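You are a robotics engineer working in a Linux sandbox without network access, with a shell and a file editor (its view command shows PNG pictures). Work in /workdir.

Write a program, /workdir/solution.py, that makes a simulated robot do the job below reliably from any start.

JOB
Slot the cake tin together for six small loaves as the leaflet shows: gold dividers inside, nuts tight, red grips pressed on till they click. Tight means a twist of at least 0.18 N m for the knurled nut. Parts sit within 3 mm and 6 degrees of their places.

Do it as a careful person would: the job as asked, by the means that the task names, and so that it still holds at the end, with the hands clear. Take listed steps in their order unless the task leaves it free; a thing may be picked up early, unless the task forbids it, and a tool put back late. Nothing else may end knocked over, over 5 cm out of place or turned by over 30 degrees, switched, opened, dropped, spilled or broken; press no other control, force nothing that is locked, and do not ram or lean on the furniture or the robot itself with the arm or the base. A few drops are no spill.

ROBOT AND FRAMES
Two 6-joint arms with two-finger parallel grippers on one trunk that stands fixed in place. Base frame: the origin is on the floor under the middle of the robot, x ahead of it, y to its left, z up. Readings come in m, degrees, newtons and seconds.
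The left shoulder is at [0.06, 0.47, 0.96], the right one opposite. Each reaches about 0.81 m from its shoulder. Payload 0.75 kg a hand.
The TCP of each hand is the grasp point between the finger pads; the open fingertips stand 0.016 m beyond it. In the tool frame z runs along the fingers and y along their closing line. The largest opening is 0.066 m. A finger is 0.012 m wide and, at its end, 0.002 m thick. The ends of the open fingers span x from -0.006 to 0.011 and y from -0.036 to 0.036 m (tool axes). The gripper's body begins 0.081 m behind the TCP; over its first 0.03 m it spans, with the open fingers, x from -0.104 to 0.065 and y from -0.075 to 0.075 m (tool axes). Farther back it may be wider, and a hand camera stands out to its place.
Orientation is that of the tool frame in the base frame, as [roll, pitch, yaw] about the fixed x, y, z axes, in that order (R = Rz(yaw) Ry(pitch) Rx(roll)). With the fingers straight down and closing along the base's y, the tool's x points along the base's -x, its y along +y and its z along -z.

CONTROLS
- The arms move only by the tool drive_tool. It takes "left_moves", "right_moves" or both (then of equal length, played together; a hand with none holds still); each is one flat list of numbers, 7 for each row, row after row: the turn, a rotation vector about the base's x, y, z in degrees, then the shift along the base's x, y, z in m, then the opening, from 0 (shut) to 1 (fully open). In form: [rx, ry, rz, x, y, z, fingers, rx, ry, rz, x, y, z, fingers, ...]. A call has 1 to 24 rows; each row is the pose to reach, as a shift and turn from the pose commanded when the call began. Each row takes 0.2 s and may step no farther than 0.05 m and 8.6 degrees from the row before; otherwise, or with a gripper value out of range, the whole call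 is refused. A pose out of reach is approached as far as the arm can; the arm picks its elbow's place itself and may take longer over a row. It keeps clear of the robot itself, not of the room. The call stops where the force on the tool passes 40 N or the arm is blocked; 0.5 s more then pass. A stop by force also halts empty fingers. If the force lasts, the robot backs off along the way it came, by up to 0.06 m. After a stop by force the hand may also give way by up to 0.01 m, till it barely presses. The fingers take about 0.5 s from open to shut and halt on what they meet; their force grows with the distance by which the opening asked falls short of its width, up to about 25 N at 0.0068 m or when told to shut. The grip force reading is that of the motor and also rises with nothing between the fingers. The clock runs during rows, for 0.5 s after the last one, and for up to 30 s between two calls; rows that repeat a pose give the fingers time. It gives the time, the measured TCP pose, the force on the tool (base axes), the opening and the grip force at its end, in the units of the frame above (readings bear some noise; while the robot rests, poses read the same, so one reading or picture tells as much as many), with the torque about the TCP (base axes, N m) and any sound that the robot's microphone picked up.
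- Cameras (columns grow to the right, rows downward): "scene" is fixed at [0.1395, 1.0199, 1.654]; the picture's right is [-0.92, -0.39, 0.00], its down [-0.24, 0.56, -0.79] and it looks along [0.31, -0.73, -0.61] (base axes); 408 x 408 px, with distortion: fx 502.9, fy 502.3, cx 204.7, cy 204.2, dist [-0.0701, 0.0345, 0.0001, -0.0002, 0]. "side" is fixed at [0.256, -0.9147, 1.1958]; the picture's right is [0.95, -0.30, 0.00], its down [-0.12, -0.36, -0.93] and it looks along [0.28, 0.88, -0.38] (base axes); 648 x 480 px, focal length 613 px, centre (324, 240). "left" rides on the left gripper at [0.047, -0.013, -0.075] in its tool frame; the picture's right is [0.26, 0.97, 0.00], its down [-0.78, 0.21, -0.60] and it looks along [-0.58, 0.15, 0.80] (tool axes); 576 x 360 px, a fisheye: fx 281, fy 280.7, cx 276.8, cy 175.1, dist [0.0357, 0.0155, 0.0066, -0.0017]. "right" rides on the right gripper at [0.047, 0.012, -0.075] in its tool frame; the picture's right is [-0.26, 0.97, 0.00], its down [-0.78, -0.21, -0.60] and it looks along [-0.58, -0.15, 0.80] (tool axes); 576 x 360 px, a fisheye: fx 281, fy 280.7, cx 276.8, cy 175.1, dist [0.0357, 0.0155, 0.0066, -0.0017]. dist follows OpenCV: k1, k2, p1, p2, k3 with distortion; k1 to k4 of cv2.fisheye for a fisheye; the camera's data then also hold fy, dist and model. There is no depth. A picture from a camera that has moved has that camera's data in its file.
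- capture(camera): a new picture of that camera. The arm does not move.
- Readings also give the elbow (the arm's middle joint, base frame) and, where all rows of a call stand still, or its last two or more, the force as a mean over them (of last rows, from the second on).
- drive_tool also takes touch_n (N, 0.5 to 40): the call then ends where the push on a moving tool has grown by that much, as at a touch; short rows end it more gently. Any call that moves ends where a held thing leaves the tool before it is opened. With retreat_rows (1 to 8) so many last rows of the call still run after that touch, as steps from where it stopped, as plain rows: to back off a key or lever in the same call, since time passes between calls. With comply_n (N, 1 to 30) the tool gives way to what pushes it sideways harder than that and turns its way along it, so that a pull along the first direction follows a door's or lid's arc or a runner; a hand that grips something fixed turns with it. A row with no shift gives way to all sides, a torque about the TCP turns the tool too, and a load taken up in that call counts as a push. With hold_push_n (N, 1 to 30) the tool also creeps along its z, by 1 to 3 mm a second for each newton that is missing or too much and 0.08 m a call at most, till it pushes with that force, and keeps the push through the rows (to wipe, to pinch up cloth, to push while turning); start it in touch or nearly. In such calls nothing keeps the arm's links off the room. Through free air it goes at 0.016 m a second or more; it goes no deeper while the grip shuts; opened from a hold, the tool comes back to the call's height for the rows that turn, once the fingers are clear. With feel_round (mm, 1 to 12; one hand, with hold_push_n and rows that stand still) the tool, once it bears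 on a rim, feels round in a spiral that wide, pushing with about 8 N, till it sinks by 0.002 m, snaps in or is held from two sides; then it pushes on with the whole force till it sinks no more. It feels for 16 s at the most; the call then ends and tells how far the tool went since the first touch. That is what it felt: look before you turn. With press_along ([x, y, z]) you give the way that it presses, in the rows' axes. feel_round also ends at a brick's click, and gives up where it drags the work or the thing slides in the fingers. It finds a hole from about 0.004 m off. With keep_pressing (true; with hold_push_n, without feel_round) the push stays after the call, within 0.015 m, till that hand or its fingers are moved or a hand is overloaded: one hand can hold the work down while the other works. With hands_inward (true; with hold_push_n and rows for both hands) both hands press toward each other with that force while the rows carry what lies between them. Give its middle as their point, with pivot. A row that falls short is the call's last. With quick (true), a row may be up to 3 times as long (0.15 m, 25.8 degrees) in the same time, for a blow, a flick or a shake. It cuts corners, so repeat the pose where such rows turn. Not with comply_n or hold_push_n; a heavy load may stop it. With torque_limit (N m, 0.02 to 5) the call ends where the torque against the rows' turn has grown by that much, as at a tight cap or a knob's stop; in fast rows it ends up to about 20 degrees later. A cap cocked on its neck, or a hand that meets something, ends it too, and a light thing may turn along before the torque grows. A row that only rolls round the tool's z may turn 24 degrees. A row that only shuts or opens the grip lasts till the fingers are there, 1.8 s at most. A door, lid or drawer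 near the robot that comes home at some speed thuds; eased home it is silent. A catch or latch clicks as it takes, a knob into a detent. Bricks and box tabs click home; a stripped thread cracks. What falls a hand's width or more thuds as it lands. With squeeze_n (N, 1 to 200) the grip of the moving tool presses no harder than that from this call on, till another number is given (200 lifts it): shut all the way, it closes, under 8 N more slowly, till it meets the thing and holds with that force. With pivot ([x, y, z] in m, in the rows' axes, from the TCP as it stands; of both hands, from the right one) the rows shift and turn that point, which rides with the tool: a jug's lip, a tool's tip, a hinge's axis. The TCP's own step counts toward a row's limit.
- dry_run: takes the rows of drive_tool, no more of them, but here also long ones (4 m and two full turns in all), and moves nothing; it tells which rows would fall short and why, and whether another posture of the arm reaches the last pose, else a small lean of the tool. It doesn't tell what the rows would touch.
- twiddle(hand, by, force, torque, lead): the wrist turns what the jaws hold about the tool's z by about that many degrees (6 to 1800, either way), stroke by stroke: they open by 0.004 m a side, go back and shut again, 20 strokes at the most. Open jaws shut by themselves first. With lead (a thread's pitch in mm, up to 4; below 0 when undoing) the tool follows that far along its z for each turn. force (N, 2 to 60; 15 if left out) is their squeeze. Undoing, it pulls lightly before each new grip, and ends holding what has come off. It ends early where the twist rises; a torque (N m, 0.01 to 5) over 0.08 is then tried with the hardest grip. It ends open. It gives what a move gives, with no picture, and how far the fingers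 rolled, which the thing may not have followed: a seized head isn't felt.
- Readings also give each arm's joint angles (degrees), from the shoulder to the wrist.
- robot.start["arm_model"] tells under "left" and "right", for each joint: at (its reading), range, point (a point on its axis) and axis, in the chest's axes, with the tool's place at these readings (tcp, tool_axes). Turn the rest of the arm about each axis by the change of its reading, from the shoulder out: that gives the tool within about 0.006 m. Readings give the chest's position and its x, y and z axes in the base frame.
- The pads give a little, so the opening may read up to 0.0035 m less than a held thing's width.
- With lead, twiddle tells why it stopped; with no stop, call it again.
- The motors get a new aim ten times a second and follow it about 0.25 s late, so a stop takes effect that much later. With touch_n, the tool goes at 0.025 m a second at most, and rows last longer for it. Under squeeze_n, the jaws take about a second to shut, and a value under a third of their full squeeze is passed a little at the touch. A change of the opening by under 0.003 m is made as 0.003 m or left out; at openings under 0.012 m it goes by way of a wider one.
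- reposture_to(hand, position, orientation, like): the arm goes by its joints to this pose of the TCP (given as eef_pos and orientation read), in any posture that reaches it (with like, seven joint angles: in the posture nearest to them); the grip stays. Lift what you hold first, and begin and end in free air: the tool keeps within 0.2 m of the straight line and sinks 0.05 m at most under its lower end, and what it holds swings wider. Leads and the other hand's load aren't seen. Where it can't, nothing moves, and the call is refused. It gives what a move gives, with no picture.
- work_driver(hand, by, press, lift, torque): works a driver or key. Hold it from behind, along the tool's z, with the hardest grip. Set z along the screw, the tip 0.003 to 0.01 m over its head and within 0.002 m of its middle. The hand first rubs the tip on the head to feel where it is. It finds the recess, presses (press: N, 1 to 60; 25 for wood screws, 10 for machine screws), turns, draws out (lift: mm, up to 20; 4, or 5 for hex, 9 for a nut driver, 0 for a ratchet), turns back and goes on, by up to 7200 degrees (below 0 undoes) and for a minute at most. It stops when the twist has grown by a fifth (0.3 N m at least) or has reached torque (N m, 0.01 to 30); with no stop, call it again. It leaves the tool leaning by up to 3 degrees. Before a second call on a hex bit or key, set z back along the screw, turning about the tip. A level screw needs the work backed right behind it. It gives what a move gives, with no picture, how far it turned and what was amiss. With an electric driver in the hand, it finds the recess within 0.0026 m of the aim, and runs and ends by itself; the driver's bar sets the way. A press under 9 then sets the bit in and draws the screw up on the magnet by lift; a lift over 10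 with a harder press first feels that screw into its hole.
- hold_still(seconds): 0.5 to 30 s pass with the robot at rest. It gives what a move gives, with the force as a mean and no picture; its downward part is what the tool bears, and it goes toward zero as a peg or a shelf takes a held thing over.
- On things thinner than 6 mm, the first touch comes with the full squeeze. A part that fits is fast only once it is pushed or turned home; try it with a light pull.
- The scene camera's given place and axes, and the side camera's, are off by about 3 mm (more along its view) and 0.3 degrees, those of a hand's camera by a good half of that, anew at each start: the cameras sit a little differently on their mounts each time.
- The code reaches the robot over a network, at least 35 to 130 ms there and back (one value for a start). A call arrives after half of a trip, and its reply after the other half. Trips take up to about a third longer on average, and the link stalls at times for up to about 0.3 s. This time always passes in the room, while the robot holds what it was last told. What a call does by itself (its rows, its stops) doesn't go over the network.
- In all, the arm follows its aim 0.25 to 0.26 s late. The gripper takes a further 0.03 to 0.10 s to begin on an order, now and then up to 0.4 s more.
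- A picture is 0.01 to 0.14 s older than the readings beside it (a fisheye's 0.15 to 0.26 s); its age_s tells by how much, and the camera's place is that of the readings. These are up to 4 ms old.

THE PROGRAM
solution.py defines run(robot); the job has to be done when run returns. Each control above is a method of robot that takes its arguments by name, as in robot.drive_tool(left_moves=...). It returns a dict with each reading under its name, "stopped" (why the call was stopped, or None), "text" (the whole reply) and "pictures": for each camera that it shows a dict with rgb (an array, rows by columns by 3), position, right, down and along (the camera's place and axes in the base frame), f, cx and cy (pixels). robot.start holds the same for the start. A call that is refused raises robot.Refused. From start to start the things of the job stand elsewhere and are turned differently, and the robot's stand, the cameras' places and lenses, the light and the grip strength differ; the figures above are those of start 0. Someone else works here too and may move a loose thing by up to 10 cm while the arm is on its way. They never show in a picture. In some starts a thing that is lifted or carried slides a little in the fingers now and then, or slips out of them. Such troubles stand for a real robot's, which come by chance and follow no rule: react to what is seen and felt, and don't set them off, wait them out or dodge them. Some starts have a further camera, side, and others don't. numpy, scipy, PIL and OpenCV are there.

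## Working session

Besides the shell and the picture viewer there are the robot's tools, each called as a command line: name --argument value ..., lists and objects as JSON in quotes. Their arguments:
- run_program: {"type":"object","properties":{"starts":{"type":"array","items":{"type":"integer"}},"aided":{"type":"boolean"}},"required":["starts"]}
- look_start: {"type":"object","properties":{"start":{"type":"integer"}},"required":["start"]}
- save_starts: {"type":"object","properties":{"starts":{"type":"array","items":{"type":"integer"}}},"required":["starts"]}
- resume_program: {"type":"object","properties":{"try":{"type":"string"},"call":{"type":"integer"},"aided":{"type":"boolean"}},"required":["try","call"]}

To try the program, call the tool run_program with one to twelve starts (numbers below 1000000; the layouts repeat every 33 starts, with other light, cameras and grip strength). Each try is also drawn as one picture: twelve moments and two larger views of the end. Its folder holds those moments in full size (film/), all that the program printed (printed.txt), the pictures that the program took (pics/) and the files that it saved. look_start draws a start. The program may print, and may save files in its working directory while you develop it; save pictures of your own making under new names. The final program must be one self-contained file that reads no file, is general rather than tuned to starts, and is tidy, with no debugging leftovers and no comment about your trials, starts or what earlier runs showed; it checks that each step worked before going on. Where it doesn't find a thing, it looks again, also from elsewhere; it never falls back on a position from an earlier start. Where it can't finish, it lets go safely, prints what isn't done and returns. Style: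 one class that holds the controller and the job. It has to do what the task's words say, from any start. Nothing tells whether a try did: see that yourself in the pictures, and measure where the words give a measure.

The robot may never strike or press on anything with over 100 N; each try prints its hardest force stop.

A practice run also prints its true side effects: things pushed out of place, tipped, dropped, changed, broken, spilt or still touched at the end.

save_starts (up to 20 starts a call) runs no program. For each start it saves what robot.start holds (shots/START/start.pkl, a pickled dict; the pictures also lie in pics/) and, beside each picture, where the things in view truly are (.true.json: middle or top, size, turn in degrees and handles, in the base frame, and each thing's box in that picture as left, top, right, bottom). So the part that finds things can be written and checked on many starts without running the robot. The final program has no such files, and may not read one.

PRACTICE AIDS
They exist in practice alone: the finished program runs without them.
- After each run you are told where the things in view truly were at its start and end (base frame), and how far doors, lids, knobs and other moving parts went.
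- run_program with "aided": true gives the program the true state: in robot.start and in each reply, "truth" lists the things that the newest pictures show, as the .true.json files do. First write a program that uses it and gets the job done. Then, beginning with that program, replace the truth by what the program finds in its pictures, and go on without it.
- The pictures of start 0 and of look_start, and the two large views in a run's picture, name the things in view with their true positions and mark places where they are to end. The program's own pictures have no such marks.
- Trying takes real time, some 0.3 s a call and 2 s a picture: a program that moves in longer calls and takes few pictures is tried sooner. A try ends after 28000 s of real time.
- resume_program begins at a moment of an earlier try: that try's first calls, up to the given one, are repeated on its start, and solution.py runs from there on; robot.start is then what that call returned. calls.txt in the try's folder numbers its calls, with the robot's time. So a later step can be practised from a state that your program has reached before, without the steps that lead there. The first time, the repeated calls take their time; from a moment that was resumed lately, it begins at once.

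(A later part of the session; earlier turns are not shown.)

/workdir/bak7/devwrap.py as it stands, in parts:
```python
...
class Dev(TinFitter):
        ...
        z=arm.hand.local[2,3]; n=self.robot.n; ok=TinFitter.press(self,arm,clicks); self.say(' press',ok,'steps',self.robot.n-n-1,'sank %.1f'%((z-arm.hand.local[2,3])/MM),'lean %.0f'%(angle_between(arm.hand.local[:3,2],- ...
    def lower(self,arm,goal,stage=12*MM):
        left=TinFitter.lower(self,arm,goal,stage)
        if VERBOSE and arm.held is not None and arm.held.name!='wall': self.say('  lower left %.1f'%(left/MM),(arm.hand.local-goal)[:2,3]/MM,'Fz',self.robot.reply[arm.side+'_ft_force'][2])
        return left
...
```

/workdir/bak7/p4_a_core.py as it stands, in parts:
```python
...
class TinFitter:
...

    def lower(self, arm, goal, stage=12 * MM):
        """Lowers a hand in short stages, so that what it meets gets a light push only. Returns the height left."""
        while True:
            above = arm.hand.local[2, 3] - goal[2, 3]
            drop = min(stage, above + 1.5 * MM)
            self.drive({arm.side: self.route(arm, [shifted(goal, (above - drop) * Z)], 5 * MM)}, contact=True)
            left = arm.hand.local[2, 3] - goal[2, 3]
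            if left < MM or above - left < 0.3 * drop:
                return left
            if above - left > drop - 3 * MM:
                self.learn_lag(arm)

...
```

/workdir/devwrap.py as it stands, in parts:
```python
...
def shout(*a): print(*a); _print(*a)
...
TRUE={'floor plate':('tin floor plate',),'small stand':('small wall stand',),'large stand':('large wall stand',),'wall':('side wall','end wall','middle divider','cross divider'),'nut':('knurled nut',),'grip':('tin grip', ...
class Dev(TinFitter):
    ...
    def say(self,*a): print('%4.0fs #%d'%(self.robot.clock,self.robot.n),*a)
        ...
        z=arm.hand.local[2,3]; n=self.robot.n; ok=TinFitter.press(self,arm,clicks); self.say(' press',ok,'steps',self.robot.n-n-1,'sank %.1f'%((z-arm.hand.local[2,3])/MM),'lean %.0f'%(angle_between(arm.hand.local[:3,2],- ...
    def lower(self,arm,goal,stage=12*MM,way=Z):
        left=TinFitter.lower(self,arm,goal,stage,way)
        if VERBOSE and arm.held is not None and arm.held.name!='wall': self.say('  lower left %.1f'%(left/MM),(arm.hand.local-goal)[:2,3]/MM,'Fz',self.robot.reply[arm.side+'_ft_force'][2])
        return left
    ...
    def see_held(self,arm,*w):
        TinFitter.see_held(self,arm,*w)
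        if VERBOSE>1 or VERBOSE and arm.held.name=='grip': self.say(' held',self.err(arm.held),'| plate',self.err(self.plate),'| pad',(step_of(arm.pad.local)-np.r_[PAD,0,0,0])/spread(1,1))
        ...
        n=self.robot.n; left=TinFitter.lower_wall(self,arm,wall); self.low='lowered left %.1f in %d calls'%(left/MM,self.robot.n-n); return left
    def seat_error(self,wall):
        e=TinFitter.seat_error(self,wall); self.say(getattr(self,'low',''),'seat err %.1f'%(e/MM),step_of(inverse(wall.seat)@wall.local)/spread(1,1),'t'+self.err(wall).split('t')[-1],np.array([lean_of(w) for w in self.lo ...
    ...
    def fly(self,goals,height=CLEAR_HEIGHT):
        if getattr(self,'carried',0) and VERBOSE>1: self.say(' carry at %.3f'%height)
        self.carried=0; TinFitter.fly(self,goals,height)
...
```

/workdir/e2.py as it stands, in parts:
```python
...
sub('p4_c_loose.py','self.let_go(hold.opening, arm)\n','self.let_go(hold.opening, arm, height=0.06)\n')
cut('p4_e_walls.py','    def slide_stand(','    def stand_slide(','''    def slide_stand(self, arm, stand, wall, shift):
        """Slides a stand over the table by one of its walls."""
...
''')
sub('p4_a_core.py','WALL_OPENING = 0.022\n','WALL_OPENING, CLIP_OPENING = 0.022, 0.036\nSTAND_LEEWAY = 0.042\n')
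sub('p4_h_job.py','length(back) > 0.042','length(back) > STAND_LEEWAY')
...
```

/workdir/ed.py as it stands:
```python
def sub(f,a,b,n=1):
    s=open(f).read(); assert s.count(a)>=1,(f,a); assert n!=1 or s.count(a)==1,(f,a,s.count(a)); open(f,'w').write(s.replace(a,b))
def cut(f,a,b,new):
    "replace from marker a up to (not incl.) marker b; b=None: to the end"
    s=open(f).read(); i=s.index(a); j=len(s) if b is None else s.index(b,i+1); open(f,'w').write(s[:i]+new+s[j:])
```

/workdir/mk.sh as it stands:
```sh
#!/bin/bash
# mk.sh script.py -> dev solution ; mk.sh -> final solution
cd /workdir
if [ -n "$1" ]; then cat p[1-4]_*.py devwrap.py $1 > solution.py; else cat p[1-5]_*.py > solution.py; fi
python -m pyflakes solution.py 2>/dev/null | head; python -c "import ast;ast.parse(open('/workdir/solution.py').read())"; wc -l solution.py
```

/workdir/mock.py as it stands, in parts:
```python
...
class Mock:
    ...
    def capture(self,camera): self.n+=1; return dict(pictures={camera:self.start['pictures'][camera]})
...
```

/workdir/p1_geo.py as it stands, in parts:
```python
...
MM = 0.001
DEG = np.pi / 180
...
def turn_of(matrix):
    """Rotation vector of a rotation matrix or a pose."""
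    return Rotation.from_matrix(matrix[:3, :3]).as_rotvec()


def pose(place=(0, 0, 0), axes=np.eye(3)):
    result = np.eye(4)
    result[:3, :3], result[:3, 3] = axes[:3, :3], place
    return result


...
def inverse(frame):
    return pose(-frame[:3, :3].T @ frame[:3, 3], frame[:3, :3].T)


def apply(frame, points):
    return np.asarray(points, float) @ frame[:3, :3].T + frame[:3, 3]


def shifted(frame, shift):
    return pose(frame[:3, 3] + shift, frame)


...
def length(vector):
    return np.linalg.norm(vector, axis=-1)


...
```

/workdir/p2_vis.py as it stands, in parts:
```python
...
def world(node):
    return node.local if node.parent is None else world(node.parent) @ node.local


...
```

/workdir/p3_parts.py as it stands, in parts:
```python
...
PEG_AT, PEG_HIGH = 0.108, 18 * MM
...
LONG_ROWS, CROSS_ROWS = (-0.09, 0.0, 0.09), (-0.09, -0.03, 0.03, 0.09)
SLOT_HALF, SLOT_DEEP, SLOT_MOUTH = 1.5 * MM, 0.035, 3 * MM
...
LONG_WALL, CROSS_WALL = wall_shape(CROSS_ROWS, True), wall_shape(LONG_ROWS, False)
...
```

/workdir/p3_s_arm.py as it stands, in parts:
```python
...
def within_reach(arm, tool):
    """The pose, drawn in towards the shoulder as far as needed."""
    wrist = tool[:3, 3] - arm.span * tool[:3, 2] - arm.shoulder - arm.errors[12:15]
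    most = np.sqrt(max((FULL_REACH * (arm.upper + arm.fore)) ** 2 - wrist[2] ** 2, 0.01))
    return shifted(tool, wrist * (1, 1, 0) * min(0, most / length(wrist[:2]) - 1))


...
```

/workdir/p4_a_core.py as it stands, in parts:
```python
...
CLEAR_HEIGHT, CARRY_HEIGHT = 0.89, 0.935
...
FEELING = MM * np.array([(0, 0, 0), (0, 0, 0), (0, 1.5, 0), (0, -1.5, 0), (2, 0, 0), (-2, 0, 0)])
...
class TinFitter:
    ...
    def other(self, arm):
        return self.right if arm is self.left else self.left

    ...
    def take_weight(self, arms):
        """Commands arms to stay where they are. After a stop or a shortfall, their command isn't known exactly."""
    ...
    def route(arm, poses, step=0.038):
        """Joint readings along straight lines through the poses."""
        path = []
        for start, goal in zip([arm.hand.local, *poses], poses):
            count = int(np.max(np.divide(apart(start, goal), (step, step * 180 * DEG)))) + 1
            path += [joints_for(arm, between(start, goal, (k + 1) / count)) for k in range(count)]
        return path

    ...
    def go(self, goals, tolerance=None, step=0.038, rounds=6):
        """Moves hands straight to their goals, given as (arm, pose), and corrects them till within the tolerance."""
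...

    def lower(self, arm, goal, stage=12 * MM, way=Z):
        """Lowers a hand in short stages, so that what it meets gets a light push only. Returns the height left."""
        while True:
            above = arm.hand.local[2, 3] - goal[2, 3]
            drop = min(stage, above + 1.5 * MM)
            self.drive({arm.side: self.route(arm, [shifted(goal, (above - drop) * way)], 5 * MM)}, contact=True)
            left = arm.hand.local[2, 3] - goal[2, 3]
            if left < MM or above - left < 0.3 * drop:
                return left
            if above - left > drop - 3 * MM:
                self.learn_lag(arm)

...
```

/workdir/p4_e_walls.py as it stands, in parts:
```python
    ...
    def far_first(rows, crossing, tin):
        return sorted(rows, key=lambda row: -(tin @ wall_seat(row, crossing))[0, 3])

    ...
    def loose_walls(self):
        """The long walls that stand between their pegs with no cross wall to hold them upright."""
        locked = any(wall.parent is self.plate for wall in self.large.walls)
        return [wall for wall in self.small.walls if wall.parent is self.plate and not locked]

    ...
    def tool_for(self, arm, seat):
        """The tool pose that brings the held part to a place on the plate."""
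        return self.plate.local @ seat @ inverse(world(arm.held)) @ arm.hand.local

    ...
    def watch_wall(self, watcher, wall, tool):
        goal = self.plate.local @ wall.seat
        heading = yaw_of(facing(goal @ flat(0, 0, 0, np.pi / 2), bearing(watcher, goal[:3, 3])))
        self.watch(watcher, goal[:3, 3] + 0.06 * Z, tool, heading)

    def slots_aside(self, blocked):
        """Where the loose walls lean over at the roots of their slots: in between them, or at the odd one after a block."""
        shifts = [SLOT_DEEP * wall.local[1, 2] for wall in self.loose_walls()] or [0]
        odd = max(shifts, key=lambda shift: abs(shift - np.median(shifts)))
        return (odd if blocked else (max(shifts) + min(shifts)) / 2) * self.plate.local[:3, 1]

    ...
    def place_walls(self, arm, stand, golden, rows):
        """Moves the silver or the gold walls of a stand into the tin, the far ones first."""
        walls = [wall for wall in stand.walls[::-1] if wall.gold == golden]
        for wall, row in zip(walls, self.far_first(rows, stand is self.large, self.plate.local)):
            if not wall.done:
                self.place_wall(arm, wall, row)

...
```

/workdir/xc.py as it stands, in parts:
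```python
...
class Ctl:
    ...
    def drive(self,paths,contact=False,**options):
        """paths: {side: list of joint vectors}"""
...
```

```bash
cd /workdir && cat > s8.py <<'E'
VERBOSE=True; KEEP=False; MOST=3
def script(j,index):
    j.take_weight(j.arms); j.index=index
    lower=j.lower; drive=j.drive
    def rep(tag):
        a=j.right; w=a.held; F=np.array(j.robot.reply['right_ft_force'])@j.plate.local[:3,:3]
        B=inverse(j.plate.local)@world(w); bel=(B[:3,3]-w.seat[:3,3])/MM; rot=turn_of(B@inverse(w.seat))/DEG
        if tag=='  .': return j.say(tag,'bel',bel,rot,'F',F)
        j.robot.capture(camera='left'); T=j.robot.truth; P=[t for t in T if 'plate' in t['name']][0]
        W=[t for t in T if t['name'] in TRUE['wall'] and length(np.subtract(t['centre'],P['centre'])[:2])<0.12]
        out=[]
        for t in W:
            l=np.subtract(t['centre'],P['centre'])@j.plate.local[:3,:3]/MM
            if t['name']=='end wall': held=l-(w.seat[0,3]/MM,0,-3.2),t['tilt']
            else: out.append((round(l[1]/90),'%.1f,%.1f/t%d'%(l[0],l[1]-90*round(l[1]/90),t['tilt'])))
        j.say(tag,'bel',bel,rot,'true',*held,'F',F,[o[1] for o in sorted(out)],'bel',['%.1f,%.1f'%(*(apply(x.local,SLOT_DEEP*Z)-x.seat[:3,3])[:2]/MM,) for x in sorted(j.small.walls,key=lambda x:x.seat[1,3])])
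    def low(arm,goal,*a,**k):
        if arm.held is None: return lower(arm,goal,*a,**k)
        rep('from'); j.drive=lambda *a,**k:(drive(*a,**k),rep('  .'))[0]
        try: left=lower(arm,goal,*a,**k)
        finally: del j.drive
        rep('  to'); return left
    j.lower=low
    try: j.place_walls(j.right,j.large,False,j.far_first(CROSS_ROWS[::3],True,j.plate.local)[:1])
    except RuntimeError as e: shout(e)
    del j.lower
E
./mk.sh s8.py
```

```text
2983 solution.py
```

resume_program --try "065_start79" --call 285 --aided true

```text
start 79: the program ran to its end; ended at 489 s after 85 calls; force stops 0; side effects: tin end0 is still touched; picture: runs/071_start79/film.png
truly, at the start (base frame, m): tin floor plate middle [0.584, -0.109, 0.782], turned -92.0 degrees; side wall middle [0.615, 0.18, 0.783], turned -90.0 degrees; side wall middle [0.725, 0.18, 0.783], turned -90.0 degrees; middle divider middle [0.67, 0.18, 0.783], turned -90.0 degrees; end wall middle [0.593, -0.327, 0.783], turned -4.0 degrees; end wall middle [0.585, -0.446, 0.783], turned -4.0 degrees; cross divider middle [0.589, -0.386, 0.783], turned -4.0 degrees; cross divider middle [0.581, -0.506, 0.783], turned -4.0 degrees; knurled nut middle [0.451, 0.283, 0.755], turned -177.0 degrees; knurled nut middle [0.553, 0.247, 0.755], turned -115.0 degrees; knurled nut middle [0.45, 0.111, 0.755], turned -3.0 degrees; knurled nut middle [0.507, 0.052, 0.755], turned -119.0 degrees; tin grip middle [0.48, 0.345, 0.748], turned 62.0 degrees; tin grip middle [0.543, 0.125, 0.759], turned -90.0 degrees; small wall stand middle [0.595, 0.18, 0.754], turned -90.0 degrees
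truly, at the end (base frame, m): tin floor plate middle [0.461, -0.134, 0.782], turned -52.0 degrees; side wall middle [0.393, -0.187, 0.779], turned -52.0 degrees; side wall middle [0.533, -0.08, 0.779], turned -52.0 degrees; middle divider middle [0.464, -0.132, 0.779], turned -52.0 degrees; end wall middle [0.517, -0.205, 0.809], turned 37.0 degrees; end wall middle [0.583, -0.484, 0.783], turned -3.0 degrees; cross divider middle [0.586, -0.424, 0.783], turned -3.0 degrees; cross divider middle [0.58, -0.543, 0.783], turned -3.0 degrees; knurled nut middle [0.416, 0.282, 0.755], turned -178.0 degrees; knurled nut middle [0.517, 0.243, 0.755], turned -117.0 degrees; knurled nut middle [0.411, 0.11, 0.755], turned -4.0 degrees; knurled nut middle [0.466, 0.05, 0.755], turned -120.0 degrees; tin grip middle [0.455, 0.22, 0.756], turned 150.0 degrees; tin grip middle [0.504, 0.122, 0.759], turned -91.0 degrees; large wall stand middle [0.585, -0.454, 0.754], turned -93.0 degrees; small wall stand middle [0.557, 0.175, 0.754], turned -91.0 degrees
a wall doesn't go down into its place
```

```bash
cd /workdir && cat runs/071_start79/log.txt | sed 's/  */ /g'
```

```text
 444s #310 from bel [ 0.4 2.5 73.8] [ 0.2 -0.1 -0.1] true [ 0.7 2.2 73.2] 1 F [-0.3 3. -0.7] ['-1.1,2.3/t6', '-0.6,-0.8/t0', '-2.2,-0.0/t0'] bel ['-0.7,3.3', '-0.3,0.2', '-1.4,0.6']
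 445s #311 . bel [-0.9 1.3 62.2] [-0.2 0.1 -0.2] F [-0.5 0.3 0.8]
 446s #312 . bel [-0.8 1.3 51. ] [-0. 0.1 -0.1] F [-0.5 -0.3 0.5]
 447s #313 . bel [-0.9 1.1 40.6] [ 0.1 0.1 -0.1] F [-0.9 -0.4 1.4]
 447s #314 to bel [-0.9 1.1 40.6] [ 0.1 0.1 -0.1] true [-0.2 -0.8 41.2] 0 F [-0.9 -0.4 1.4] ['-1.1,2.3/t6', '-0.6,-0.8/t0', '-1.4,-0.6/t0'] bel ['-0.7,3.3', '-0.3,0.2', '-1.4,0.6']
 452s #321 from bel [-1. 3.3 38. ] [0.3 0.2 0. ] true [-0.4 0.8 38.2] 0 F [ 0.4 2.5 -1.8] ['-1.2,2.4/t6', '-0.6,-0.8/t0', '-1.4,0.8/t2'] bel ['-0.8,3.3', '-0.4,0.3', '-1.4,0.7']
 454s #322 . bel [-0.5 -0.7 33.5] [-0.5 0.1 0.1] F [-0.3 7.8 12.9]
 455s #323 . bel [-0.3 -1.8 33.4] [-0.7 -0.1 0.2] F [-0.1 9.8 18.4]
 455s #324 to bel [-0.3 -1.8 33.4] [-0.7 -0.1 0.2] true [ 0. -2. 34.2] 0 F [-0.1 9.8 18.4] ['0.2,2.6/t4', '0.0,0.0/t0', '-1.8,-1.4/t1'] bel ['-0.8,3.3', '-0.4,0.3', '-1.4,0.7']
 459s #330 from bel [ 0.1 2.6 40. ] [0.1 0.2 0.2] true [ 1.2 -0.2 40.2] 0 F [-0.6 -2.3 -2.9] ['0.8,2.0/t6', '-0.6,-0.8/t0', '-1.8,-0.0/t0'] bel ['-0.8,2.3', '-0.5,0.1', '-1.4,-0.4']
 460s #331 . bel [ 0.2 -0. 32.8] [-0.5 0.1 0.1] F [0.2 3. 9.7]
 461s #332 . bel [-0. -1.1 32.6] [-0.8 0.1 0.2] F [ 0.2 8.8 21.2]
 461s #333 to bel [-0. -1.1 32.6] [-0.8 0.1 0.2] true [ 0.6 -1. 33.2] 1 F [ 0.2 8.8 21.2] ['0.5,3.4/t6', '-0.6,-0.8/t1', '-1.0,-0.6/t1'] bel ['-0.8,2.3', '-0.5,0.1', '-1.4,-0.4']
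 464s #338 from bel [ 2.1 1.5 37.9] [ 0.1 -0.1 0.2] true [ 2. -0.5 39.2] 0 F [-1.2 -0.3 -4.3] ['2.5,3.0/t6', '-1.4,-0.2/t0', '-1.6,-0.0/t0'] bel ['-0.6,3.3', '-0.7,-0.6', '-1.4,-0.0']
 466s #339 . bel [ 2.4 -1.6 34.2] [-0.8 0. 0.3] F [ 0.7 5.6 15.6]
 467s #340 . bel [ 2.3 -2.2 34.1] [-1. 0. 0.3] F [ 1.2 8.8 20.6]
 467s #341 to bel [ 2.3 -2.2 34.1] [-1. 0. 0.3] true [ 2.2 -1.9 35.2] 0 F [ 1.2 8.8 20.6] ['2.5,3.0/t5', '-1.2,-1.6/t2', '-1.3,-1.4/t2'] bel ['-0.6,3.3', '-0.7,-0.6', '-1.4,-0.0']
 472s #348 from bel [-1.6 3.4 40. ] [ 0. -0.3 -0.3] true [-2.1 2.4 40.2] 1 F [ 1.7 5.3 -1.6] ['-1.1,3.2/t6', '-1.0,2.0/t2', '-1.2,2.2/t4'] bel ['-0.6,3.1', '-0.7,-1.0', '-1.4,-0.5']
 474s #349 . bel [-2.3 -0.9 33.4] [-0.7 0.1 0.1] F [0.4 1.1 8.8]
 475s #350 . bel [-2.9 -1.6 27.5] [-0.9 0.3 0.2] F [-0.6 1.3 7.4]
 476s #351 . bel [-3.2 -2.1 27.1] [-1.1 0.4 0.2] F [ 0.2 6.3 17.8]
 476s #352 to bel [-3.2 -2.1 27.1] [-1.1 0.4 0.2] true [-0.8 -1. 29.2] 4 F [ 0.2 6.3 17.8] ['0.8,0.6/t3', '-0.4,-2.2/t2', '-2.7,-1.6/t3'] bel ['-0.6,3.1', '-0.7,-1.0', '-1.4,-0.5']
 481s #359 from bel [-0.7 -1.5 32.8] [0.4 0. 0.1] true [-1. -3.4 33.2] 2 F [ 0.9 8.9 -1.4] ['-0.2,-0.8/t0', '-1.0,-3.0/t4', '-2.0,-3.8/t6'] bel ['-0.6,1.2', '-0.7,-1.3', '-1.4,-1.2']
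 482s #360 . bel [-1.7 -7.2 30.9] [-0.9 0.3 0.2] F [-0.3 6.7 15. ]
 482s #361 to bel [-1.7 -7.2 30.9] [-0.9 0.3 0.2] true [-1.6 -4.2 31.2] 2 F [-0.3 6.7 15. ] ['0.4,0.0/t0', '-1.0,-3.0/t6', '-3.4,-4.0/t7'] bel ['-0.6,1.2', '-0.7,-1.3', '-1.4,-1.2']
 486s #367 from bel [-0.2 1.4 37.3] [ 0.1 0.2 -0.1] true [ 0. 0.8 37.2] 1 F [-0.6 -1.6 -2.3] ['-1.2,2.8/t6', '-1.0,-3.0/t6', '-0.2,-3.0/t6'] bel ['-0.7,-0.6', '-0.6,-4.6', '-1.4,-4.7']
 488s #368 . bel [-0.3 -1. 28.7] [-0.4 -0.2 0.1] F [-0.2 2.8 12.2]
 489s #369 . bel [-0.9 -1.9 28.5] [-0.9 -0.1 -0. ] F [ 0. 9.6 24.8]
 489s #370 to bel [-0.9 -1.9 28.5] [-0.9 -0.1 -0. ] true [-0.4 -1.4 30.2] 3 F [ 0. 9.6 24.8] ['-0.8,0.0/t0', '-0.2,-3.6/t6', '-0.2,-3.0/t6'] bel ['-0.7,-0.6', '-0.6,-4.6', '-1.4,-4.7']
a wall doesn't go down into its place
end calls 370 t 489.1
```

```bash
cd /workdir && python - <<'E'
from ed import *
cut('p4_e_walls.py','    def slots_aside(self, blocked):','    def seat_error','''    def mesh(self, arm, tool):
        """Works a cross wall to and fro on its way down, so that the walls under it find its slots however they lean."""
        for side in MM * np.array([0, 2, -2, 4, -4, 5, -5, 5, -5, 6, -6]):
            down = shifted(arm.hand.local, -3 * MM * Z)
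            above = down[2, 3] - tool[2, 3]
            if above < PEG_HIGH + 4 * MM:
                break
            across = shifted(tool, above * Z + side * self.plate.local[:3, 1])
            self.drive({arm.side: self.route(arm, [down, across], 2.5 * MM)}, True)

    def lower_wall(self, arm, wall):
        """Lowers the held wall into its seat, setting it straight before each narrow place. Returns the height left."""
        tool, crossing = self.tool_for(arm, wall.seat), wall.shape is CROSS_WALL
        self.watch_wall(self.other(arm), wall, tool)
        self.fly([(arm, shifted(tool, 0.098 * Z))], CARRY_HEIGHT)
        gates, blocks = [0.084, 0.074, 0.039] if crossing else [0.084, 0.02], 0
        while blocks < len(FEELING):
            self.see_held(arm, self.other(arm))
            tool = self.tool_for(arm, wall.seat @ pose(FEELING[blocks]))
            self.go([(arm, within_reach(arm, shifted(tool, gates.pop(0) * Z)))], 0.9 * MM, 0.012, rounds=4)
            if gates and gates[0] > 0.07:
                continue
            if crossing and not gates and (blocks or self.loose_walls()):
                self.mesh(arm, tool)
            end = gates[0] + 4 * MM if gates else 0
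            left = self.lower(arm, shifted(tool, end * Z))
            if left < 4 * MM and not gates:
                return left
            if left >= 4 * MM:
                gates.insert(0, left + end + 6 * MM)
                blocks += 1
        raise RuntimeError("a wall doesn't go down into its place")

''')
sub('p4_a_core.py','def lower(self, arm, goal, stage=12 * MM, way=Z):','def lower(self, arm, goal, stage=12 * MM):')
sub('p4_a_core.py','(above - drop) * way','(above - drop) * Z')
sub('devwrap.py','def lower(self,arm,goal,stage=12*MM,way=Z):','def lower(self,arm,goal,stage=12*MM):')
sub('devwrap.py','TinFitter.lower(self,arm,goal,stage,way)','TinFitter.lower(self,arm,goal,stage)')
sub('s8.py','''    j.lower=low
''','''    j.lower=low; mesh=j.mesh
    def me(arm,tool):
        rep('mesh'); j.drive=lambda *a,**k:(drive(*a,**k),rep('   m'))[0]
        try: mesh(arm,tool)
        finally: del j.drive
    j.mesh=me
''')
sub('s8.py','    del j.lower\n','    del j.lower, j.mesh\n')
E
./mk.sh s8.py
```

```text
2992 solution.py
```

resume_program --try "065_start79" --call 285 --aided true

```text
start 79: the program ran to its end; ended at 470 s after 58 calls; force stops 0; side effects: none; picture: runs/072_start79/film.png
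truly, at the start (base frame, m): tin floor plate middle [0.584, -0.109, 0.782], turned -92.0 degrees; side wall middle [0.615, 0.18, 0.783], turned -90.0 degrees; side wall middle [0.725, 0.18, 0.783], turned -90.0 degrees; middle divider middle [0.67, 0.18, 0.783], turned -90.0 degrees; end wall middle [0.593, -0.327, 0.783], turned -4.0 degrees; end wall middle [0.585, -0.446, 0.783], turned -4.0 degrees; cross divider middle [0.589, -0.386, 0.783], turned -4.0 degrees; cross divider middle [0.581, -0.506, 0.783], turned -4.0 degrees; knurled nut middle [0.451, 0.283, 0.755], turned -177.0 degrees; knurled nut middle [0.553, 0.247, 0.755], turned -115.0 degrees; knurled nut middle [0.45, 0.111, 0.755], turned -3.0 degrees; knurled nut middle [0.507, 0.052, 0.755], turned -119.0 degrees; tin grip middle [0.48, 0.345, 0.748], turned 62.0 degrees; tin grip middle [0.543, 0.125, 0.759], turned -90.0 degrees; small wall stand middle [0.595, 0.18, 0.754], turned -90.0 degrees
truly, at the end (base frame, m): tin floor plate middle [0.455, -0.136, 0.782], turned -54.0 degrees; side wall middle [0.382, -0.188, 0.779], turned -54.0 degrees; side wall middle [0.528, -0.083, 0.779], turned -54.0 degrees; middle divider middle [0.455, -0.136, 0.779], turned -54.0 degrees; end wall middle [0.508, -0.209, 0.779], turned 36.0 degrees; end wall middle [0.583, -0.484, 0.783], turned -3.0 degrees; cross divider middle [0.586, -0.424, 0.783], turned -3.0 degrees; cross divider middle [0.58, -0.543, 0.783], turned -3.0 degrees; knurled nut middle [0.416, 0.282, 0.755], turned -178.0 degrees; knurled nut middle [0.517, 0.243, 0.755], turned -117.0 degrees; knurled nut middle [0.411, 0.11, 0.755], turned -4.0 degrees; knurled nut middle [0.466, 0.05, 0.755], turned -120.0 degrees; tin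 grip middle [0.455, 0.22, 0.756], turned 150.0 degrees; tin grip middle [0.504, 0.122, 0.759], turned -91.0 degrees; large wall stand middle [0.585, -0.454, 0.754], turned -93.0 degrees; small wall stand middle [0.557, 0.175, 0.754], turned -91.0 degrees
```

```bash
cd /workdir && cat runs/072_start79/log.txt | sed 's/  */ /g; s/ bel \[.-.*//' | tail -n +5
```

```text
 447s #314 to bel [-0.3 -0.4 41.6] [0.1 0.1 0.1] true [ 0. -2.2 42.2] 0 F [-0.4 -0.4 2. ] ['-0.5,3.2/t6', '-0.6,-0.8/t0', '-2.0,-1.4/t1']
 450s #318 mesh bel [-0.6 -0.2 39.2] [ 0. 0.1 -0.2] true [ 0. -1.9 40.2] 0 F [-1.1 -2.3 2.1] ['-0.7,3.2/t6', '-0.6,-0.8/t0', '-1.7,-1.4/t1']
 451s #320 m bel [-0.5 0.4 35.9] [-0.1 -0.2 -0. ] true [-0.8 -1.4 36.2] 0 F [ 0.2 -1.4 1.5] ['-0.7,3.2/t6', '-0.6,-0.8/t0', '-1.1,-0.6/t0']
 452s #322 m bel [-0.2 0.7 34.2] [-0.2 -0. -0.2] true [-0.2 -0.6 35.2] 0 F [-1.5 -6.1 0. ] ['0.1,2.6/t6', '-0.6,-0.8/t0', '-1.9,-0.0/t0']
 454s #324 m bel [-0.2 0. 33.5] [ 0.1 0. -0.2] true [ 0. -1.9 34.2] 0 F [0.4 9.6 4.9] ['-0.5,1.8/t4', '-0.6,-0.8/t2', '-1.7,-1.4/t2']
 456s #326 m bel [-0.6 2. 32.8] [-0.4 -0.1 0.1] true [ 0.4 0.3 33.2] 1 F [-1.4 -7.5 -0.9] ['0.1,2.6/t6', '-0.6,-0.8/t0', '-1.9,-0.0/t1']
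 457s #328 m bel [-1.2 -1. 32.1] [ 0. -0. 0.2] true [-0.8 -1.4 33.2] 1 F [-0.8 12. 6.5] ['0.3,1.2/t3', '-1.4,-0.2/t0', '-2.5,-0.8/t1']
 459s #330 m bel [-0.6 2.5 30.2] [-0.4 -0. 0.2] true [-0.1 3.1 31.2] 1 F [-3.1 -9.8 -3.1] ['0.7,3.4/t6', '-0.5,2.8/t5', '-1.0,3.0/t4']
 461s #332 m bel [-0.4 -2.3 25.2] [ 0.2 -0. -0.1] true [ 0. -1.9 26.2] 1 F [ 0.1 6.6 -0.4] ['0.8,-1.6/t4', '-0.4,-2.2/t4', '-0.9,-2.0/t5']
 463s #334 m bel [ 0.5 2.9 22.9] [-0.3 -0.1 0. ] true [ 0.7 2.5 24.2] 1 F [-1.8 -9.5 -3.7] ['0.9,2.0/t4', '0.4,2.2/t4', '-0.2,2.4/t4']
 463s #335 from bel [ 0.5 2.9 22.9] [-0.3 -0.1 0. ] true [ 0.7 2.5 24.2] 1 F [-1.8 -9.5 -3.7] ['0.9,2.0/t4', '0.4,2.2/t4', '-0.2,2.4/t4']
 464s #336 . bel [0.4 1.5 9.4] [ 0.2 -0.2 0.1] F [ 0.6 4.8 -0.4]
 466s #337 . bel [-0.6 -0.8 0.9] [-0.3 0.2 -0. ] F [-0.7 0.5 4. ]
 466s #338 to bel [-0.6 -0.8 0.9] [-0.3 0.2 -0. ] true [-0.2 -0.6 1.2] 1 F [-0.7 0.5 4. ] ['0.6,-0.2/t0', '0.8,-0.6/t0', '0.3,-0.4/t0']
 469s #343 lowered left 0.8 in 42 calls seat err 0.0 [-0. 0.8 -0.1 0.1 -0.1 -0.2] t0 []
end calls 343 t 469.1
```

resume_program --try "065_start95" --call 255 --aided true

```text
start 95: the program ran to its end; ended at 448 s after 92 calls; force stops 0; side effects: none; picture: runs/073_start95/film.png
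truly, at the start (base frame, m): tin floor plate middle [0.554, 0.008, 0.782], turned -89.0 degrees; side wall middle [0.565, 0.28, 0.783], turned -90.0 degrees; side wall middle [0.675, 0.28, 0.783], turned -90.0 degrees; middle divider middle [0.62, 0.28, 0.783], turned -90.0 degrees; end wall middle [0.521, -0.218, 0.783], turned -1.0 degrees; end wall middle [0.519, -0.338, 0.783], turned -1.0 degrees; cross divider middle [0.52, -0.278, 0.783], turned -1.0 degrees; cross divider middle [0.518, -0.398, 0.783], turned -1.0 degrees; knurled nut middle [0.464, 0.375, 0.755], turned 0.0 degrees; knurled nut middle [0.467, 0.483, 0.747], turned -72.0 degrees; knurled nut middle [0.495, 0.244, 0.755], turned -82.0 degrees; knurled nut middle [0.374, 0.163, 0.752], turned -48.0 degrees; tin grip middle [0.593, 0.357, 0.756], turned -97.0 degrees; tin grip middle [0.478, 0.208, 0.756], turned 1.0 degrees; small wall stand middle [0.545, 0.28, 0.754], turned -90.0 degrees; large wall stand middle [0.519, -0.308, 0.754], turned -91.0 degrees
truly, at the end (base frame, m): tin floor plate middle [0.399, -0.031, 0.782], turned -46.0 degrees; side wall middle [0.334, -0.093, 0.779], turned -46.0 degrees; side wall middle [0.463, 0.032, 0.779], turned -46.0 degrees; middle divider middle [0.398, -0.031, 0.779], turned -46.0 degrees; end wall middle [0.461, -0.095, 0.779], turned 44.0 degrees; end wall middle [0.518, -0.373, 0.783], turned 0.0 degrees; cross divider middle [0.52, -0.314, 0.783], turned 0.0 degrees; cross divider middle [0.52, -0.434, 0.783], turned 0.0 degrees; knurled nut middle [0.427, 0.376, 0.755], turned 0.0 degrees; knurled nut middle [0.467, 0.483, 0.747], turned -72.0 degrees; knurled nut middle [0.459, 0.245, 0.755], turned -81.0 degrees; knurled nut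 middle [0.379, 0.263, 0.755], turned -76.0 degrees; tin grip middle [0.556, 0.359, 0.756], turned -97.0 degrees; tin grip middle [0.442, 0.209, 0.756], turned 1.0 degrees; large wall stand middle [0.52, -0.343, 0.754], turned -90.0 degrees; small wall stand middle [0.508, 0.281, 0.754], turned -89.0 degrees
```

resume_program --try "065_start57" --call 236 --aided true

```text
start 57: the program ran to its end; ended at 447 s after 63 calls; force stops 0; side effects: none; picture: runs/074_start57/film.png
truly, at the start (base frame, m): tin floor plate middle [0.531, 0.099, 0.782], turned -86.0 degrees; side wall middle [0.565, 0.38, 0.783], turned -90.0 degrees; side wall middle [0.675, 0.38, 0.783], turned -90.0 degrees; middle divider middle [0.62, 0.38, 0.783], turned -90.0 degrees; end wall middle [0.529, -0.132, 0.783], turned 7.0 degrees; end wall middle [0.542, -0.252, 0.783], turned 7.0 degrees; cross divider middle [0.535, -0.192, 0.783], turned 7.0 degrees; cross divider middle [0.549, -0.311, 0.783], turned 7.0 degrees; knurled nut middle [0.504, 0.422, 0.755], turned 68.0 degrees; knurled nut middle [0.391, 0.41, 0.755], turned 119.0 degrees; knurled nut middle [0.425, 0.347, 0.755], turned -90.0 degrees; knurled nut middle [0.375, 0.278, 0.752], turned 52.0 degrees; tin grip middle [0.508, 0.489, 0.756], turned 51.0 degrees; tin grip middle [0.506, 0.322, 0.756], turned -109.0 degrees; small wall stand middle [0.545, 0.38, 0.754], turned -90.0 degrees; large wall stand middle [0.539, -0.222, 0.754], turned -83.0 degrees
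truly, at the end (base frame, m): tin floor plate middle [0.402, 0.064, 0.782], turned -43.0 degrees; side wall middle [0.34, -0.002, 0.779], turned -43.0 degrees; side wall middle [0.464, 0.129, 0.779], turned -43.0 degrees; middle divider middle [0.402, 0.063, 0.779], turned -43.0 degrees; end wall middle [0.467, 0.001, 0.779], turned 46.0 degrees; end wall middle [0.539, -0.266, 0.783], turned 8.0 degrees; cross divider middle [0.537, -0.206, 0.783], turned 8.0 degrees; cross divider middle [0.553, -0.325, 0.783], turned 8.0 degrees; knurled nut middle [0.474, 0.422, 0.755], turned 68.0 degrees; knurled nut middle [0.361, 0.411, 0.755], turned 118.0 degrees; knurled nut middle [0.395, 0.348, 0.755], turned -90.0 degrees; knurled nut middle [0.41, 0.454, 0.755], turned 46.0 degrees; tin grip middle [0.479, 0.489, 0.756], turned 50.0 degrees; tin grip middle [0.475, 0.322, 0.756], turned -110.0 degrees; large wall stand middle [0.541, -0.236, 0.754], turned -82.0 degrees; small wall stand middle [0.514, 0.38, 0.754], turned -90.0 degrees
```

```bash
cd /workdir && for r in 073_start95 074_start57; do cat runs/$r/log.txt | sed 's/  */ /g; s/ bel \[.-.*//; s/\] \[[^]]*\] true/] true/' | tail -n +6 | cut -c1-150; done
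```

```text
 408s #294 mesh bel [ 0.4 -0.3 39.5] true [ 0.9 -2.2 40.2] 0 F [-0.8 6. -1. ] ['1.5,3.0/t6', '1.3,2.9/t6', '0.5,2.0/t4'] bel ['1.4,3.2', '-0.1,3.6', '
 409s #296 m bel [ 0.3 -2.2 37.8] true [ 1. -3.6 38.2] 0 F [ 0.6 -4.2 -0.2] ['1.5,3.0/t6', '1.3,2.9/t6', '0.5,2.0/t4'] bel ['1.4,3.2', '-0.1,3.6', '0.
 410s #298 m bel [ 0.4 -1.7 36.6] true [ 1.7 -2.9 37.2] 0 F [-0.4 -7.9 -2.1] ['1.5,3.0/t6', '1.3,2.9/t6', '0.5,2.0/t4'] bel ['1.4,3.2', '-0.1,3.6', '0
 412s #300 m bel [ 0.4 -2.9 34.8] true [ 1.7 -4.3 35.2] 0 F [ 0.5 6. -0.7] ['1.5,3.0/t6', '1.3,2.9/t6', '0.5,2.0/t4'] bel ['1.4,3.2', '-0.1,3.6', '0.6
 413s #302 m bel [ 0.3 0.3 34.1] true [ 0.9 -0.8 35.2] 0 F [-0.9 -7.2 -1.7] ['1.5,3.0/t6', '1.3,2.9/t6', '0.5,2.0/t4'] bel ['1.4,3.2', '-0.1,3.6', '0.
 415s #304 m bel [-0.1 -6.8 34.4] true [ 1.1 -7.9 35.2] 0 F [0.6 6.2 0.5] ['2.2,0.9/t2', '0.7,-0.7/t0', '1.4,-3.0/t6'] bel ['1.4,3.2', '-0.1,3.6', '0.
 417s #306 m bel [-0.3 -0.2 34.3] true [ 0.9 -0.8 35.2] 0 F [-0.6 -7.9 -2.2] ['1.5,3.0/t6', '0.7,-0.7/t0', '1.3,-0.1/t0'] bel ['1.4,3.2', '-0.1,3.6', 
 419s #308 m bel [-0.1 -8.1 34.4] true [ 1.1 -9.3 35.2] 0 F [0.5 6.6 1.8] ['1.6,-2.6/t4', '0.8,-3.5/t6', '1.4,-3.0/t6'] bel ['1.4,3.2', '-0.1,3.6', '0
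 421s #310 m bel [-0.3 1.2 34. ] true [ 0.9 0.6 35.2] 0 F [ 0.2 -7.9 -0.9] ['1.5,3.0/t6', '1.5,-2.8/t6', '0.6,0.6/t0'] bel ['1.4,3.2', '-0.1,3.6', '0.
 422s #312 m bel [-0.5 -7.3 34.1] true [ 0.3 -7.2 35.2] 0 F [0.4 6.7 1.7] ['0.9,-1.9/t4', '0.1,-2.8/t6', '-0.1,-3.0/t6'] bel ['1.4,3.2', '-0.1,3.6', '
 425s #314 m bel [-0.4 2. 34.3] true [-0.6 2. 35.2] 0 F [-0.7 -7.2 -0.7] ['0.7,3.7/t6', '0.0,-1.4/t4', '-0.1,-3.0/t6'] bel ['1.4,3.2', '-0.1,3.6', '0.
 427s #316 m bel [ 0.4 -7.7 34.5] true [ 0.3 -7.2 35.2] 0 F [0.4 7.1 1.6] ['0.9,-1.9/t4', '0.1,-2.8/t6', '-0.1,-3.0/t6'] bel ['1.4,3.2', '-0.1,3.6', '
 427s #317 from bel [ 0.4 -7.7 34.5] true [ 1.1 -7.9 35.2] 0 F [0.4 7.1 1.6] ['0.9,-1.9/t4', '0.1,-2.8/t6', '-0.1,-3.0/t6'] bel ['1.4,3.2', '-0.1,3.6'
 428s #318 . bel [ 0.1 -7.8 34.4] [-1.6 0.1 0.1] F [ 0.5 -5.2 8.9]
 428s #319 to bel [ 0.1 -7.8 34.4] true [ 0.3 -7.2 35.2] 0 F [ 0.5 -5.2 8.9] ['0.8,0.9/t1', '0.7,-0.7/t3', '-0.1,-0.2/t3'] bel ['1.4,3.2', '-0.1,3.6',
 432s #326 mesh bel [ 0.1 -1.2 41.4] true [ 0.2 -1.6 42.2] 0 F [-0.2 -2.8 -2. ] ['0.8,3.7/t6', '0.7,0.7/t0', '-0.2,1.2/t0'] bel ['1.3,-0.7', '0.1,-1.4
 434s #328 m bel [-0.3 -0.8 36.4] true [-0.5 -0.9 37.2] 0 F [ 1.1 -1.5 -0.7] ['0.8,3.7/t6', '0.7,0.7/t0', '-0.2,1.2/t0'] bel ['1.3,-0.7', '0.1,-1.4', 
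 435s #330 m bel [-0.5 1. 31.7] true [-0.6 0.5 33.2] 1 F [-0.2 -7.6 -2.1] ['0.8,3.7/t6', '0.0,-1.4/t5', '-0.2,-0.2/t3'] bel ['1.3,-0.7', '0.1,-1.4', '
 436s #332 m bel [-0.5 -0.8 29.7] true [ 0.2 -1.6 31.2] 2 F [0.3 9.6 3.9] ['0.8,2.3/t3', '0.1,-2.8/t6', '-0.1,-3.0/t7'] bel ['1.3,-0.7', '0.1,-1.4', '
 438s #334 m bel [-0.5 1.1 28.8] true [-0.6 0.5 30.2] 3 F [-0.1 -8.9 -1.8] ['0.8,3.7/t6', '0.0,-1.4/t4', '-0.1,-1.6/t4'] bel ['1.3,-0.7', '0.1,-1.4', 
 440s #336 m bel [-0.4 -3.6 27.8] true [ 0.9 -2.3 30.2] 3 F [-0.7 12.1 5.5] ['2.2,2.3/t5', '0.8,-3.5/t6', '-0.8,-3.7/t6'] bel ['1.3,-0.7', '0.1,-1.4',
 441s #338 m bel [-0.3 2.7 24.1] true [ 0.8 3.4 26.2] 4 F [-0.2 -8.8 -2.3] ['2.2,3.8/t6', '0.7,2.1/t4', '-0.9,1.9/t4'] bel ['1.3,-0.7', '0.1,-1.4', '0
 441s #339 from bel [-0.3 2.7 24.1] true [ 0.8 3.4 27.2] 4 F [-0.2 -8.8 -2.3] ['2.2,3.8/t6', '0.7,2.1/t4', '-0.9,1.9/t4'] bel ['1.3,-0.7', '0.1,-1.4',
 443s #340 . bel [-0.2 0. 10. ] [0.1 0.1 0.2] F [-0.4 5.8 0.2]
 444s #341 . bel [ 0.1 -2.7 0.6] [-0.4 -0. 0.1] F [-0.3 -0.4 3.3]
 444s #342 to bel [ 0.1 -2.7 0.6] true [ 1.6 -0.1 2.2] 1 F [-0.3 -0.4 3.3] ['2.3,0.9/t2', '0.7,0.7/t2', '0.5,0.6/t1'] bel ['1.3,-0.7', '0.1,-1.4', '0.
 448s #347 lowered left 0.5 in 73 calls seat err 0.1 [ 0.9 0.8 -0.2 -0.2 -0.2 -0.3] t0 []
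end calls 347 t 447.6
 429s #276 mesh bel [-0.6 0.4 38.9] true [ 0.1 -1. 40.2] 0 F [ 0.2 5. -0.6] ['0.4,3.7/t6', '0.1,2.8/t6', '0.3,-3.0/t6'] bel ['0.7,2.9', '0.4,3.4', '-0
 430s #278 m bel [ 0.5 -0.5 36. ] true [ 0.9 -0.4 36.2] 0 F [-0.3 0.8 1.3] ['0.4,3.7/t6', '0.1,2.8/t6', '0.3,-3.0/t6'] bel ['0.7,2.9', '0.4,3.4', '-0.
 432s #280 m bel [ 0.2 2.2 33.5] true [ 0.3 3.2 33.2] 0 F [-0.7 -8.1 -2.7] ['0.4,3.7/t6', '0.1,2.8/t6', '0.4,1.2/t2'] bel ['0.7,2.9', '0.4,3.4', '-0.3
 433s #282 m bel [ 0.4 -0.8 29.9] true [ 0.1 -1. 30.2] 0 F [-0.4 7.9 -1.5] ['0.3,-0.6/t1', '0.7,-0.7/t1', '1.1,-0.9/t2'] bel ['0.7,2.9', '0.4,3.4', '-
 435s #284 m bel [ 0.2 2.1 29.8] true [ 0.2 1.8 30.2] 0 F [ 0.2 -8.6 -1.7] ['0.4,0.9/t1', '0.0,1.4/t3', '1.1,1.9/t3'] bel ['0.7,2.9', '0.4,3.4', '-0.3
 436s #286 m bel [-0.4 -1.9 27. ] true [ 0.1 -2.5 27.2] 0 F [ 0.2 9.5 -1. ] ['0.3,-2.0/t4', '0.6,-2.1/t4', '1.0,-2.3/t4'] bel ['0.7,2.9', '0.4,3.4', '
 438s #288 m bel [-0.4 3.2 26.7] true [-0.5 2.5 27.2] 0 F [ 0.7 -12. -3.5] ['0.4,2.3/t4', '0.8,2.1/t4', '0.4,2.7/t4'] bel ['0.7,2.9', '0.4,3.4', '-0.3
 440s #290 m bel [-0. -2.4 22.8] true [-0.6 -1.7 23.2] 0 F [-0.5 11.5 0.6] ['-0.4,-2.7/t4', '-0.8,-2.1/t4', '-0.4,-2.3/t4'] bel ['0.7,2.9', '0.4,3.4',
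 440s #291 from bel [-0. -2.4 22.8] true [-0.6 -1.7 23.2] 0 F [-0.5 11.5 0.6] ['-0.4,-2.7/t4', '-0.8,-2.1/t4', '-0.4,-2.3/t4'] bel ['0.7,2.9', '0.4,3.
 441s #292 . bel [-0.2 -0.5 11.3] [-0.2 -0.2 -0. ] F [-0.3 -0.4 0.7]
 443s #293 . bel [-0.4 1. -0.6] [ 0.2 -0.1 -0. ] F [-0.9 5.9 2.4]
 443s #294 to bel [-0.4 1. -0.6] true [-0.5 1.1 0.2] 0 F [-0.9 5.9 2.4] ['-0.4,0.2/t0', '-0.7,0.7/t0', '-0.3,0.6/t0'] bel ['0.7,2.9', '0.4,3.4', '-0.3
 446s #299 lowered left -0.5 in 41 calls seat err 0.0 [-0.5 0.1 -2. 1.6 0.1 -0.3] t0 []
end calls 299 t 446.1
```

```bash
cd /workdir && python - <<'E'
from ed import *
cut('p4_e_walls.py','    def mesh(self, arm, tool):','    def lower_wall','''    def mesh(self, arm, tool):
        """Works a cross wall to and fro on its way down, so that the walls under it find its slots however they lean."""
        leans = [SLOT_DEEP * wall.local[1, 2] for wall in self.loose_walls()] or [0]
        along, leads = self.plate.local[:3, 1], np.zeros(2)
        for stroke in range(14):
            down = shifted(arm.hand.local, -min(1 + stroke, 3.5) * MM * Z)
            above = down[2, 3] - tool[2, 3]
            if above < PEG_HIGH + 4 * MM:
                break
            side = np.clip((max(leans) + min(leans)) / 2 + (-1) ** stroke * stroke * 0.35 * MM, -4 * MM, 4 * MM)
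            lead = np.clip(leads[stroke % 2], -5 * MM, 5 * MM)
            self.drive({arm.side: self.route(arm, [down, shifted(tool, above * Z + (side + lead) * along)], 2.5 * MM)}, True)
            leads[stroke % 2] += 0.7 * (side - (arm.hand.local - tool)[:3, 3] @ along)

''')
sub('p4_e_walls.py','''            tool = self.tool_for(arm, wall.seat @ pose(FEELING[blocks]))
''','''            tool, bias = self.tool_for(arm, wall.seat @ pose(FEELING[blocks])), arm.bias
''')
sub('p4_e_walls.py','''            if crossing and not gates and (blocks or self.loose_walls()):
                self.mesh(arm, tool)
''','''            if crossing and not gates:
                arm.bias = bias
                if blocks or self.loose_walls():
                    self.mesh(arm, tool)
''')
E
./mk.sh s8.py
```

```text
2998 solution.py
```

resume_program --try "065_start95" --call 255 --aided true

```text
start 95: the program ran to its end; ended at 423 s after 62 calls; force stops 0; side effects: none; picture: runs/075_start95/film.png
truly, at the start (base frame, m): tin floor plate middle [0.554, 0.008, 0.782], turned -89.0 degrees; side wall middle [0.565, 0.28, 0.783], turned -90.0 degrees; side wall middle [0.675, 0.28, 0.783], turned -90.0 degrees; middle divider middle [0.62, 0.28, 0.783], turned -90.0 degrees; end wall middle [0.521, -0.218, 0.783], turned -1.0 degrees; end wall middle [0.519, -0.338, 0.783], turned -1.0 degrees; cross divider middle [0.52, -0.278, 0.783], turned -1.0 degrees; cross divider middle [0.518, -0.398, 0.783], turned -1.0 degrees; knurled nut middle [0.464, 0.375, 0.755], turned 0.0 degrees; knurled nut middle [0.467, 0.483, 0.747], turned -72.0 degrees; knurled nut middle [0.495, 0.244, 0.755], turned -82.0 degrees; knurled nut middle [0.374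, 0.163, 0.752], turned -48.0 degrees; tin grip middle [0.593, 0.357, 0.756], turned -97.0 degrees; tin grip middle [0.478, 0.208, 0.756], turned 1.0 degrees; small wall stand middle [0.545, 0.28, 0.754], turned -90.0 degrees; large wall stand middle [0.519, -0.308, 0.754], turned -91.0 degrees
truly, at the end (base frame, m): tin floor plate middle [0.397, -0.033, 0.782], turned -46.0 degrees; side wall middle [0.331, -0.094, 0.779], turned -46.0 degrees; side wall middle [0.462, 0.03, 0.779], turned -46.0 degrees; middle divider middle [0.397, -0.032, 0.779], turned -46.0 degrees; end wall middle [0.459, -0.097, 0.779], turned 44.0 degrees; end wall middle [0.518, -0.373, 0.783], turned 0.0 degrees; cross divider middle [0.52, -0.314, 0.783], turned 0.0 degrees; cross divider middle [0.52, -0.434, 0.783], turned 0.0 degrees; knurled nut middle [0.427, 0.376, 0.755], turned 0.0 degrees; knurled nut middle [0.467, 0.483, 0.747], turned -72.0 degrees; knurled nut middle [0.459, 0.245, 0.755], turned -81.0 degrees; knurled nut middle [0.379, 0.263, 0.755], turned -76.0 degrees; tin grip middle [0.556, 0.359, 0.756], turned -97.0 degrees; tin grip middle [0.442, 0.209, 0.756], turned 1.0 degrees; large wall stand middle [0.52, -0.343, 0.754], turned -90.0 degrees; small wall stand middle [0.508, 0.281, 0.754], turned -89.0 degrees
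```

resume_program --try "065_start79" --call 285 --aided true

```text
start 79: the program ran to its end; ended at 475 s after 66 calls; force stops 0; side effects: none; picture: runs/076_start79/film.png
truly, at the start (base frame, m): tin floor plate middle [0.584, -0.109, 0.782], turned -92.0 degrees; side wall middle [0.615, 0.18, 0.783], turned -90.0 degrees; side wall middle [0.725, 0.18, 0.783], turned -90.0 degrees; middle divider middle [0.67, 0.18, 0.783], turned -90.0 degrees; end wall middle [0.593, -0.327, 0.783], turned -4.0 degrees; end wall middle [0.585, -0.446, 0.783], turned -4.0 degrees; cross divider middle [0.589, -0.386, 0.783], turned -4.0 degrees; cross divider middle [0.581, -0.506, 0.783], turned -4.0 degrees; knurled nut middle [0.451, 0.283, 0.755], turned -177.0 degrees; knurled nut middle [0.553, 0.247, 0.755], turned -115.0 degrees; knurled nut middle [0.45, 0.111, 0.755], turned -3.0 degrees; knurled nut middle [0.507, 0.052, 0.755], turned -119.0 degrees; tin grip middle [0.48, 0.345, 0.748], turned 62.0 degrees; tin grip middle [0.543, 0.125, 0.759], turned -90.0 degrees; small wall stand middle [0.595, 0.18, 0.754], turned -90.0 degrees
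truly, at the end (base frame, m): tin floor plate middle [0.456, -0.136, 0.782], turned -54.0 degrees; side wall middle [0.383, -0.188, 0.779], turned -54.0 degrees; side wall middle [0.529, -0.083, 0.779], turned -54.0 degrees; middle divider middle [0.456, -0.135, 0.779], turned -54.0 degrees; end wall middle [0.509, -0.208, 0.779], turned 36.0 degrees; end wall middle [0.583, -0.484, 0.783], turned -3.0 degrees; cross divider middle [0.586, -0.424, 0.783], turned -3.0 degrees; cross divider middle [0.58, -0.543, 0.783], turned -3.0 degrees; knurled nut middle [0.416, 0.282, 0.755], turned -178.0 degrees; knurled nut middle [0.517, 0.243, 0.755], turned -117.0 degrees; knurled nut middle [0.411, 0.11, 0.755], turned -4.0 degrees; knurled nut middle [0.466, 0.05, 0.755], turned -120.0 degrees; tin grip middle [0.455, 0.22, 0.756], turned 150.0 degrees; tin grip middle [0.504, 0.122, 0.759], turned -91.0 degrees; large wall stand middle [0.585, -0.454, 0.754], turned -93.0 degrees; small wall stand middle [0.557, 0.175, 0.754], turned -91.0 degrees
```

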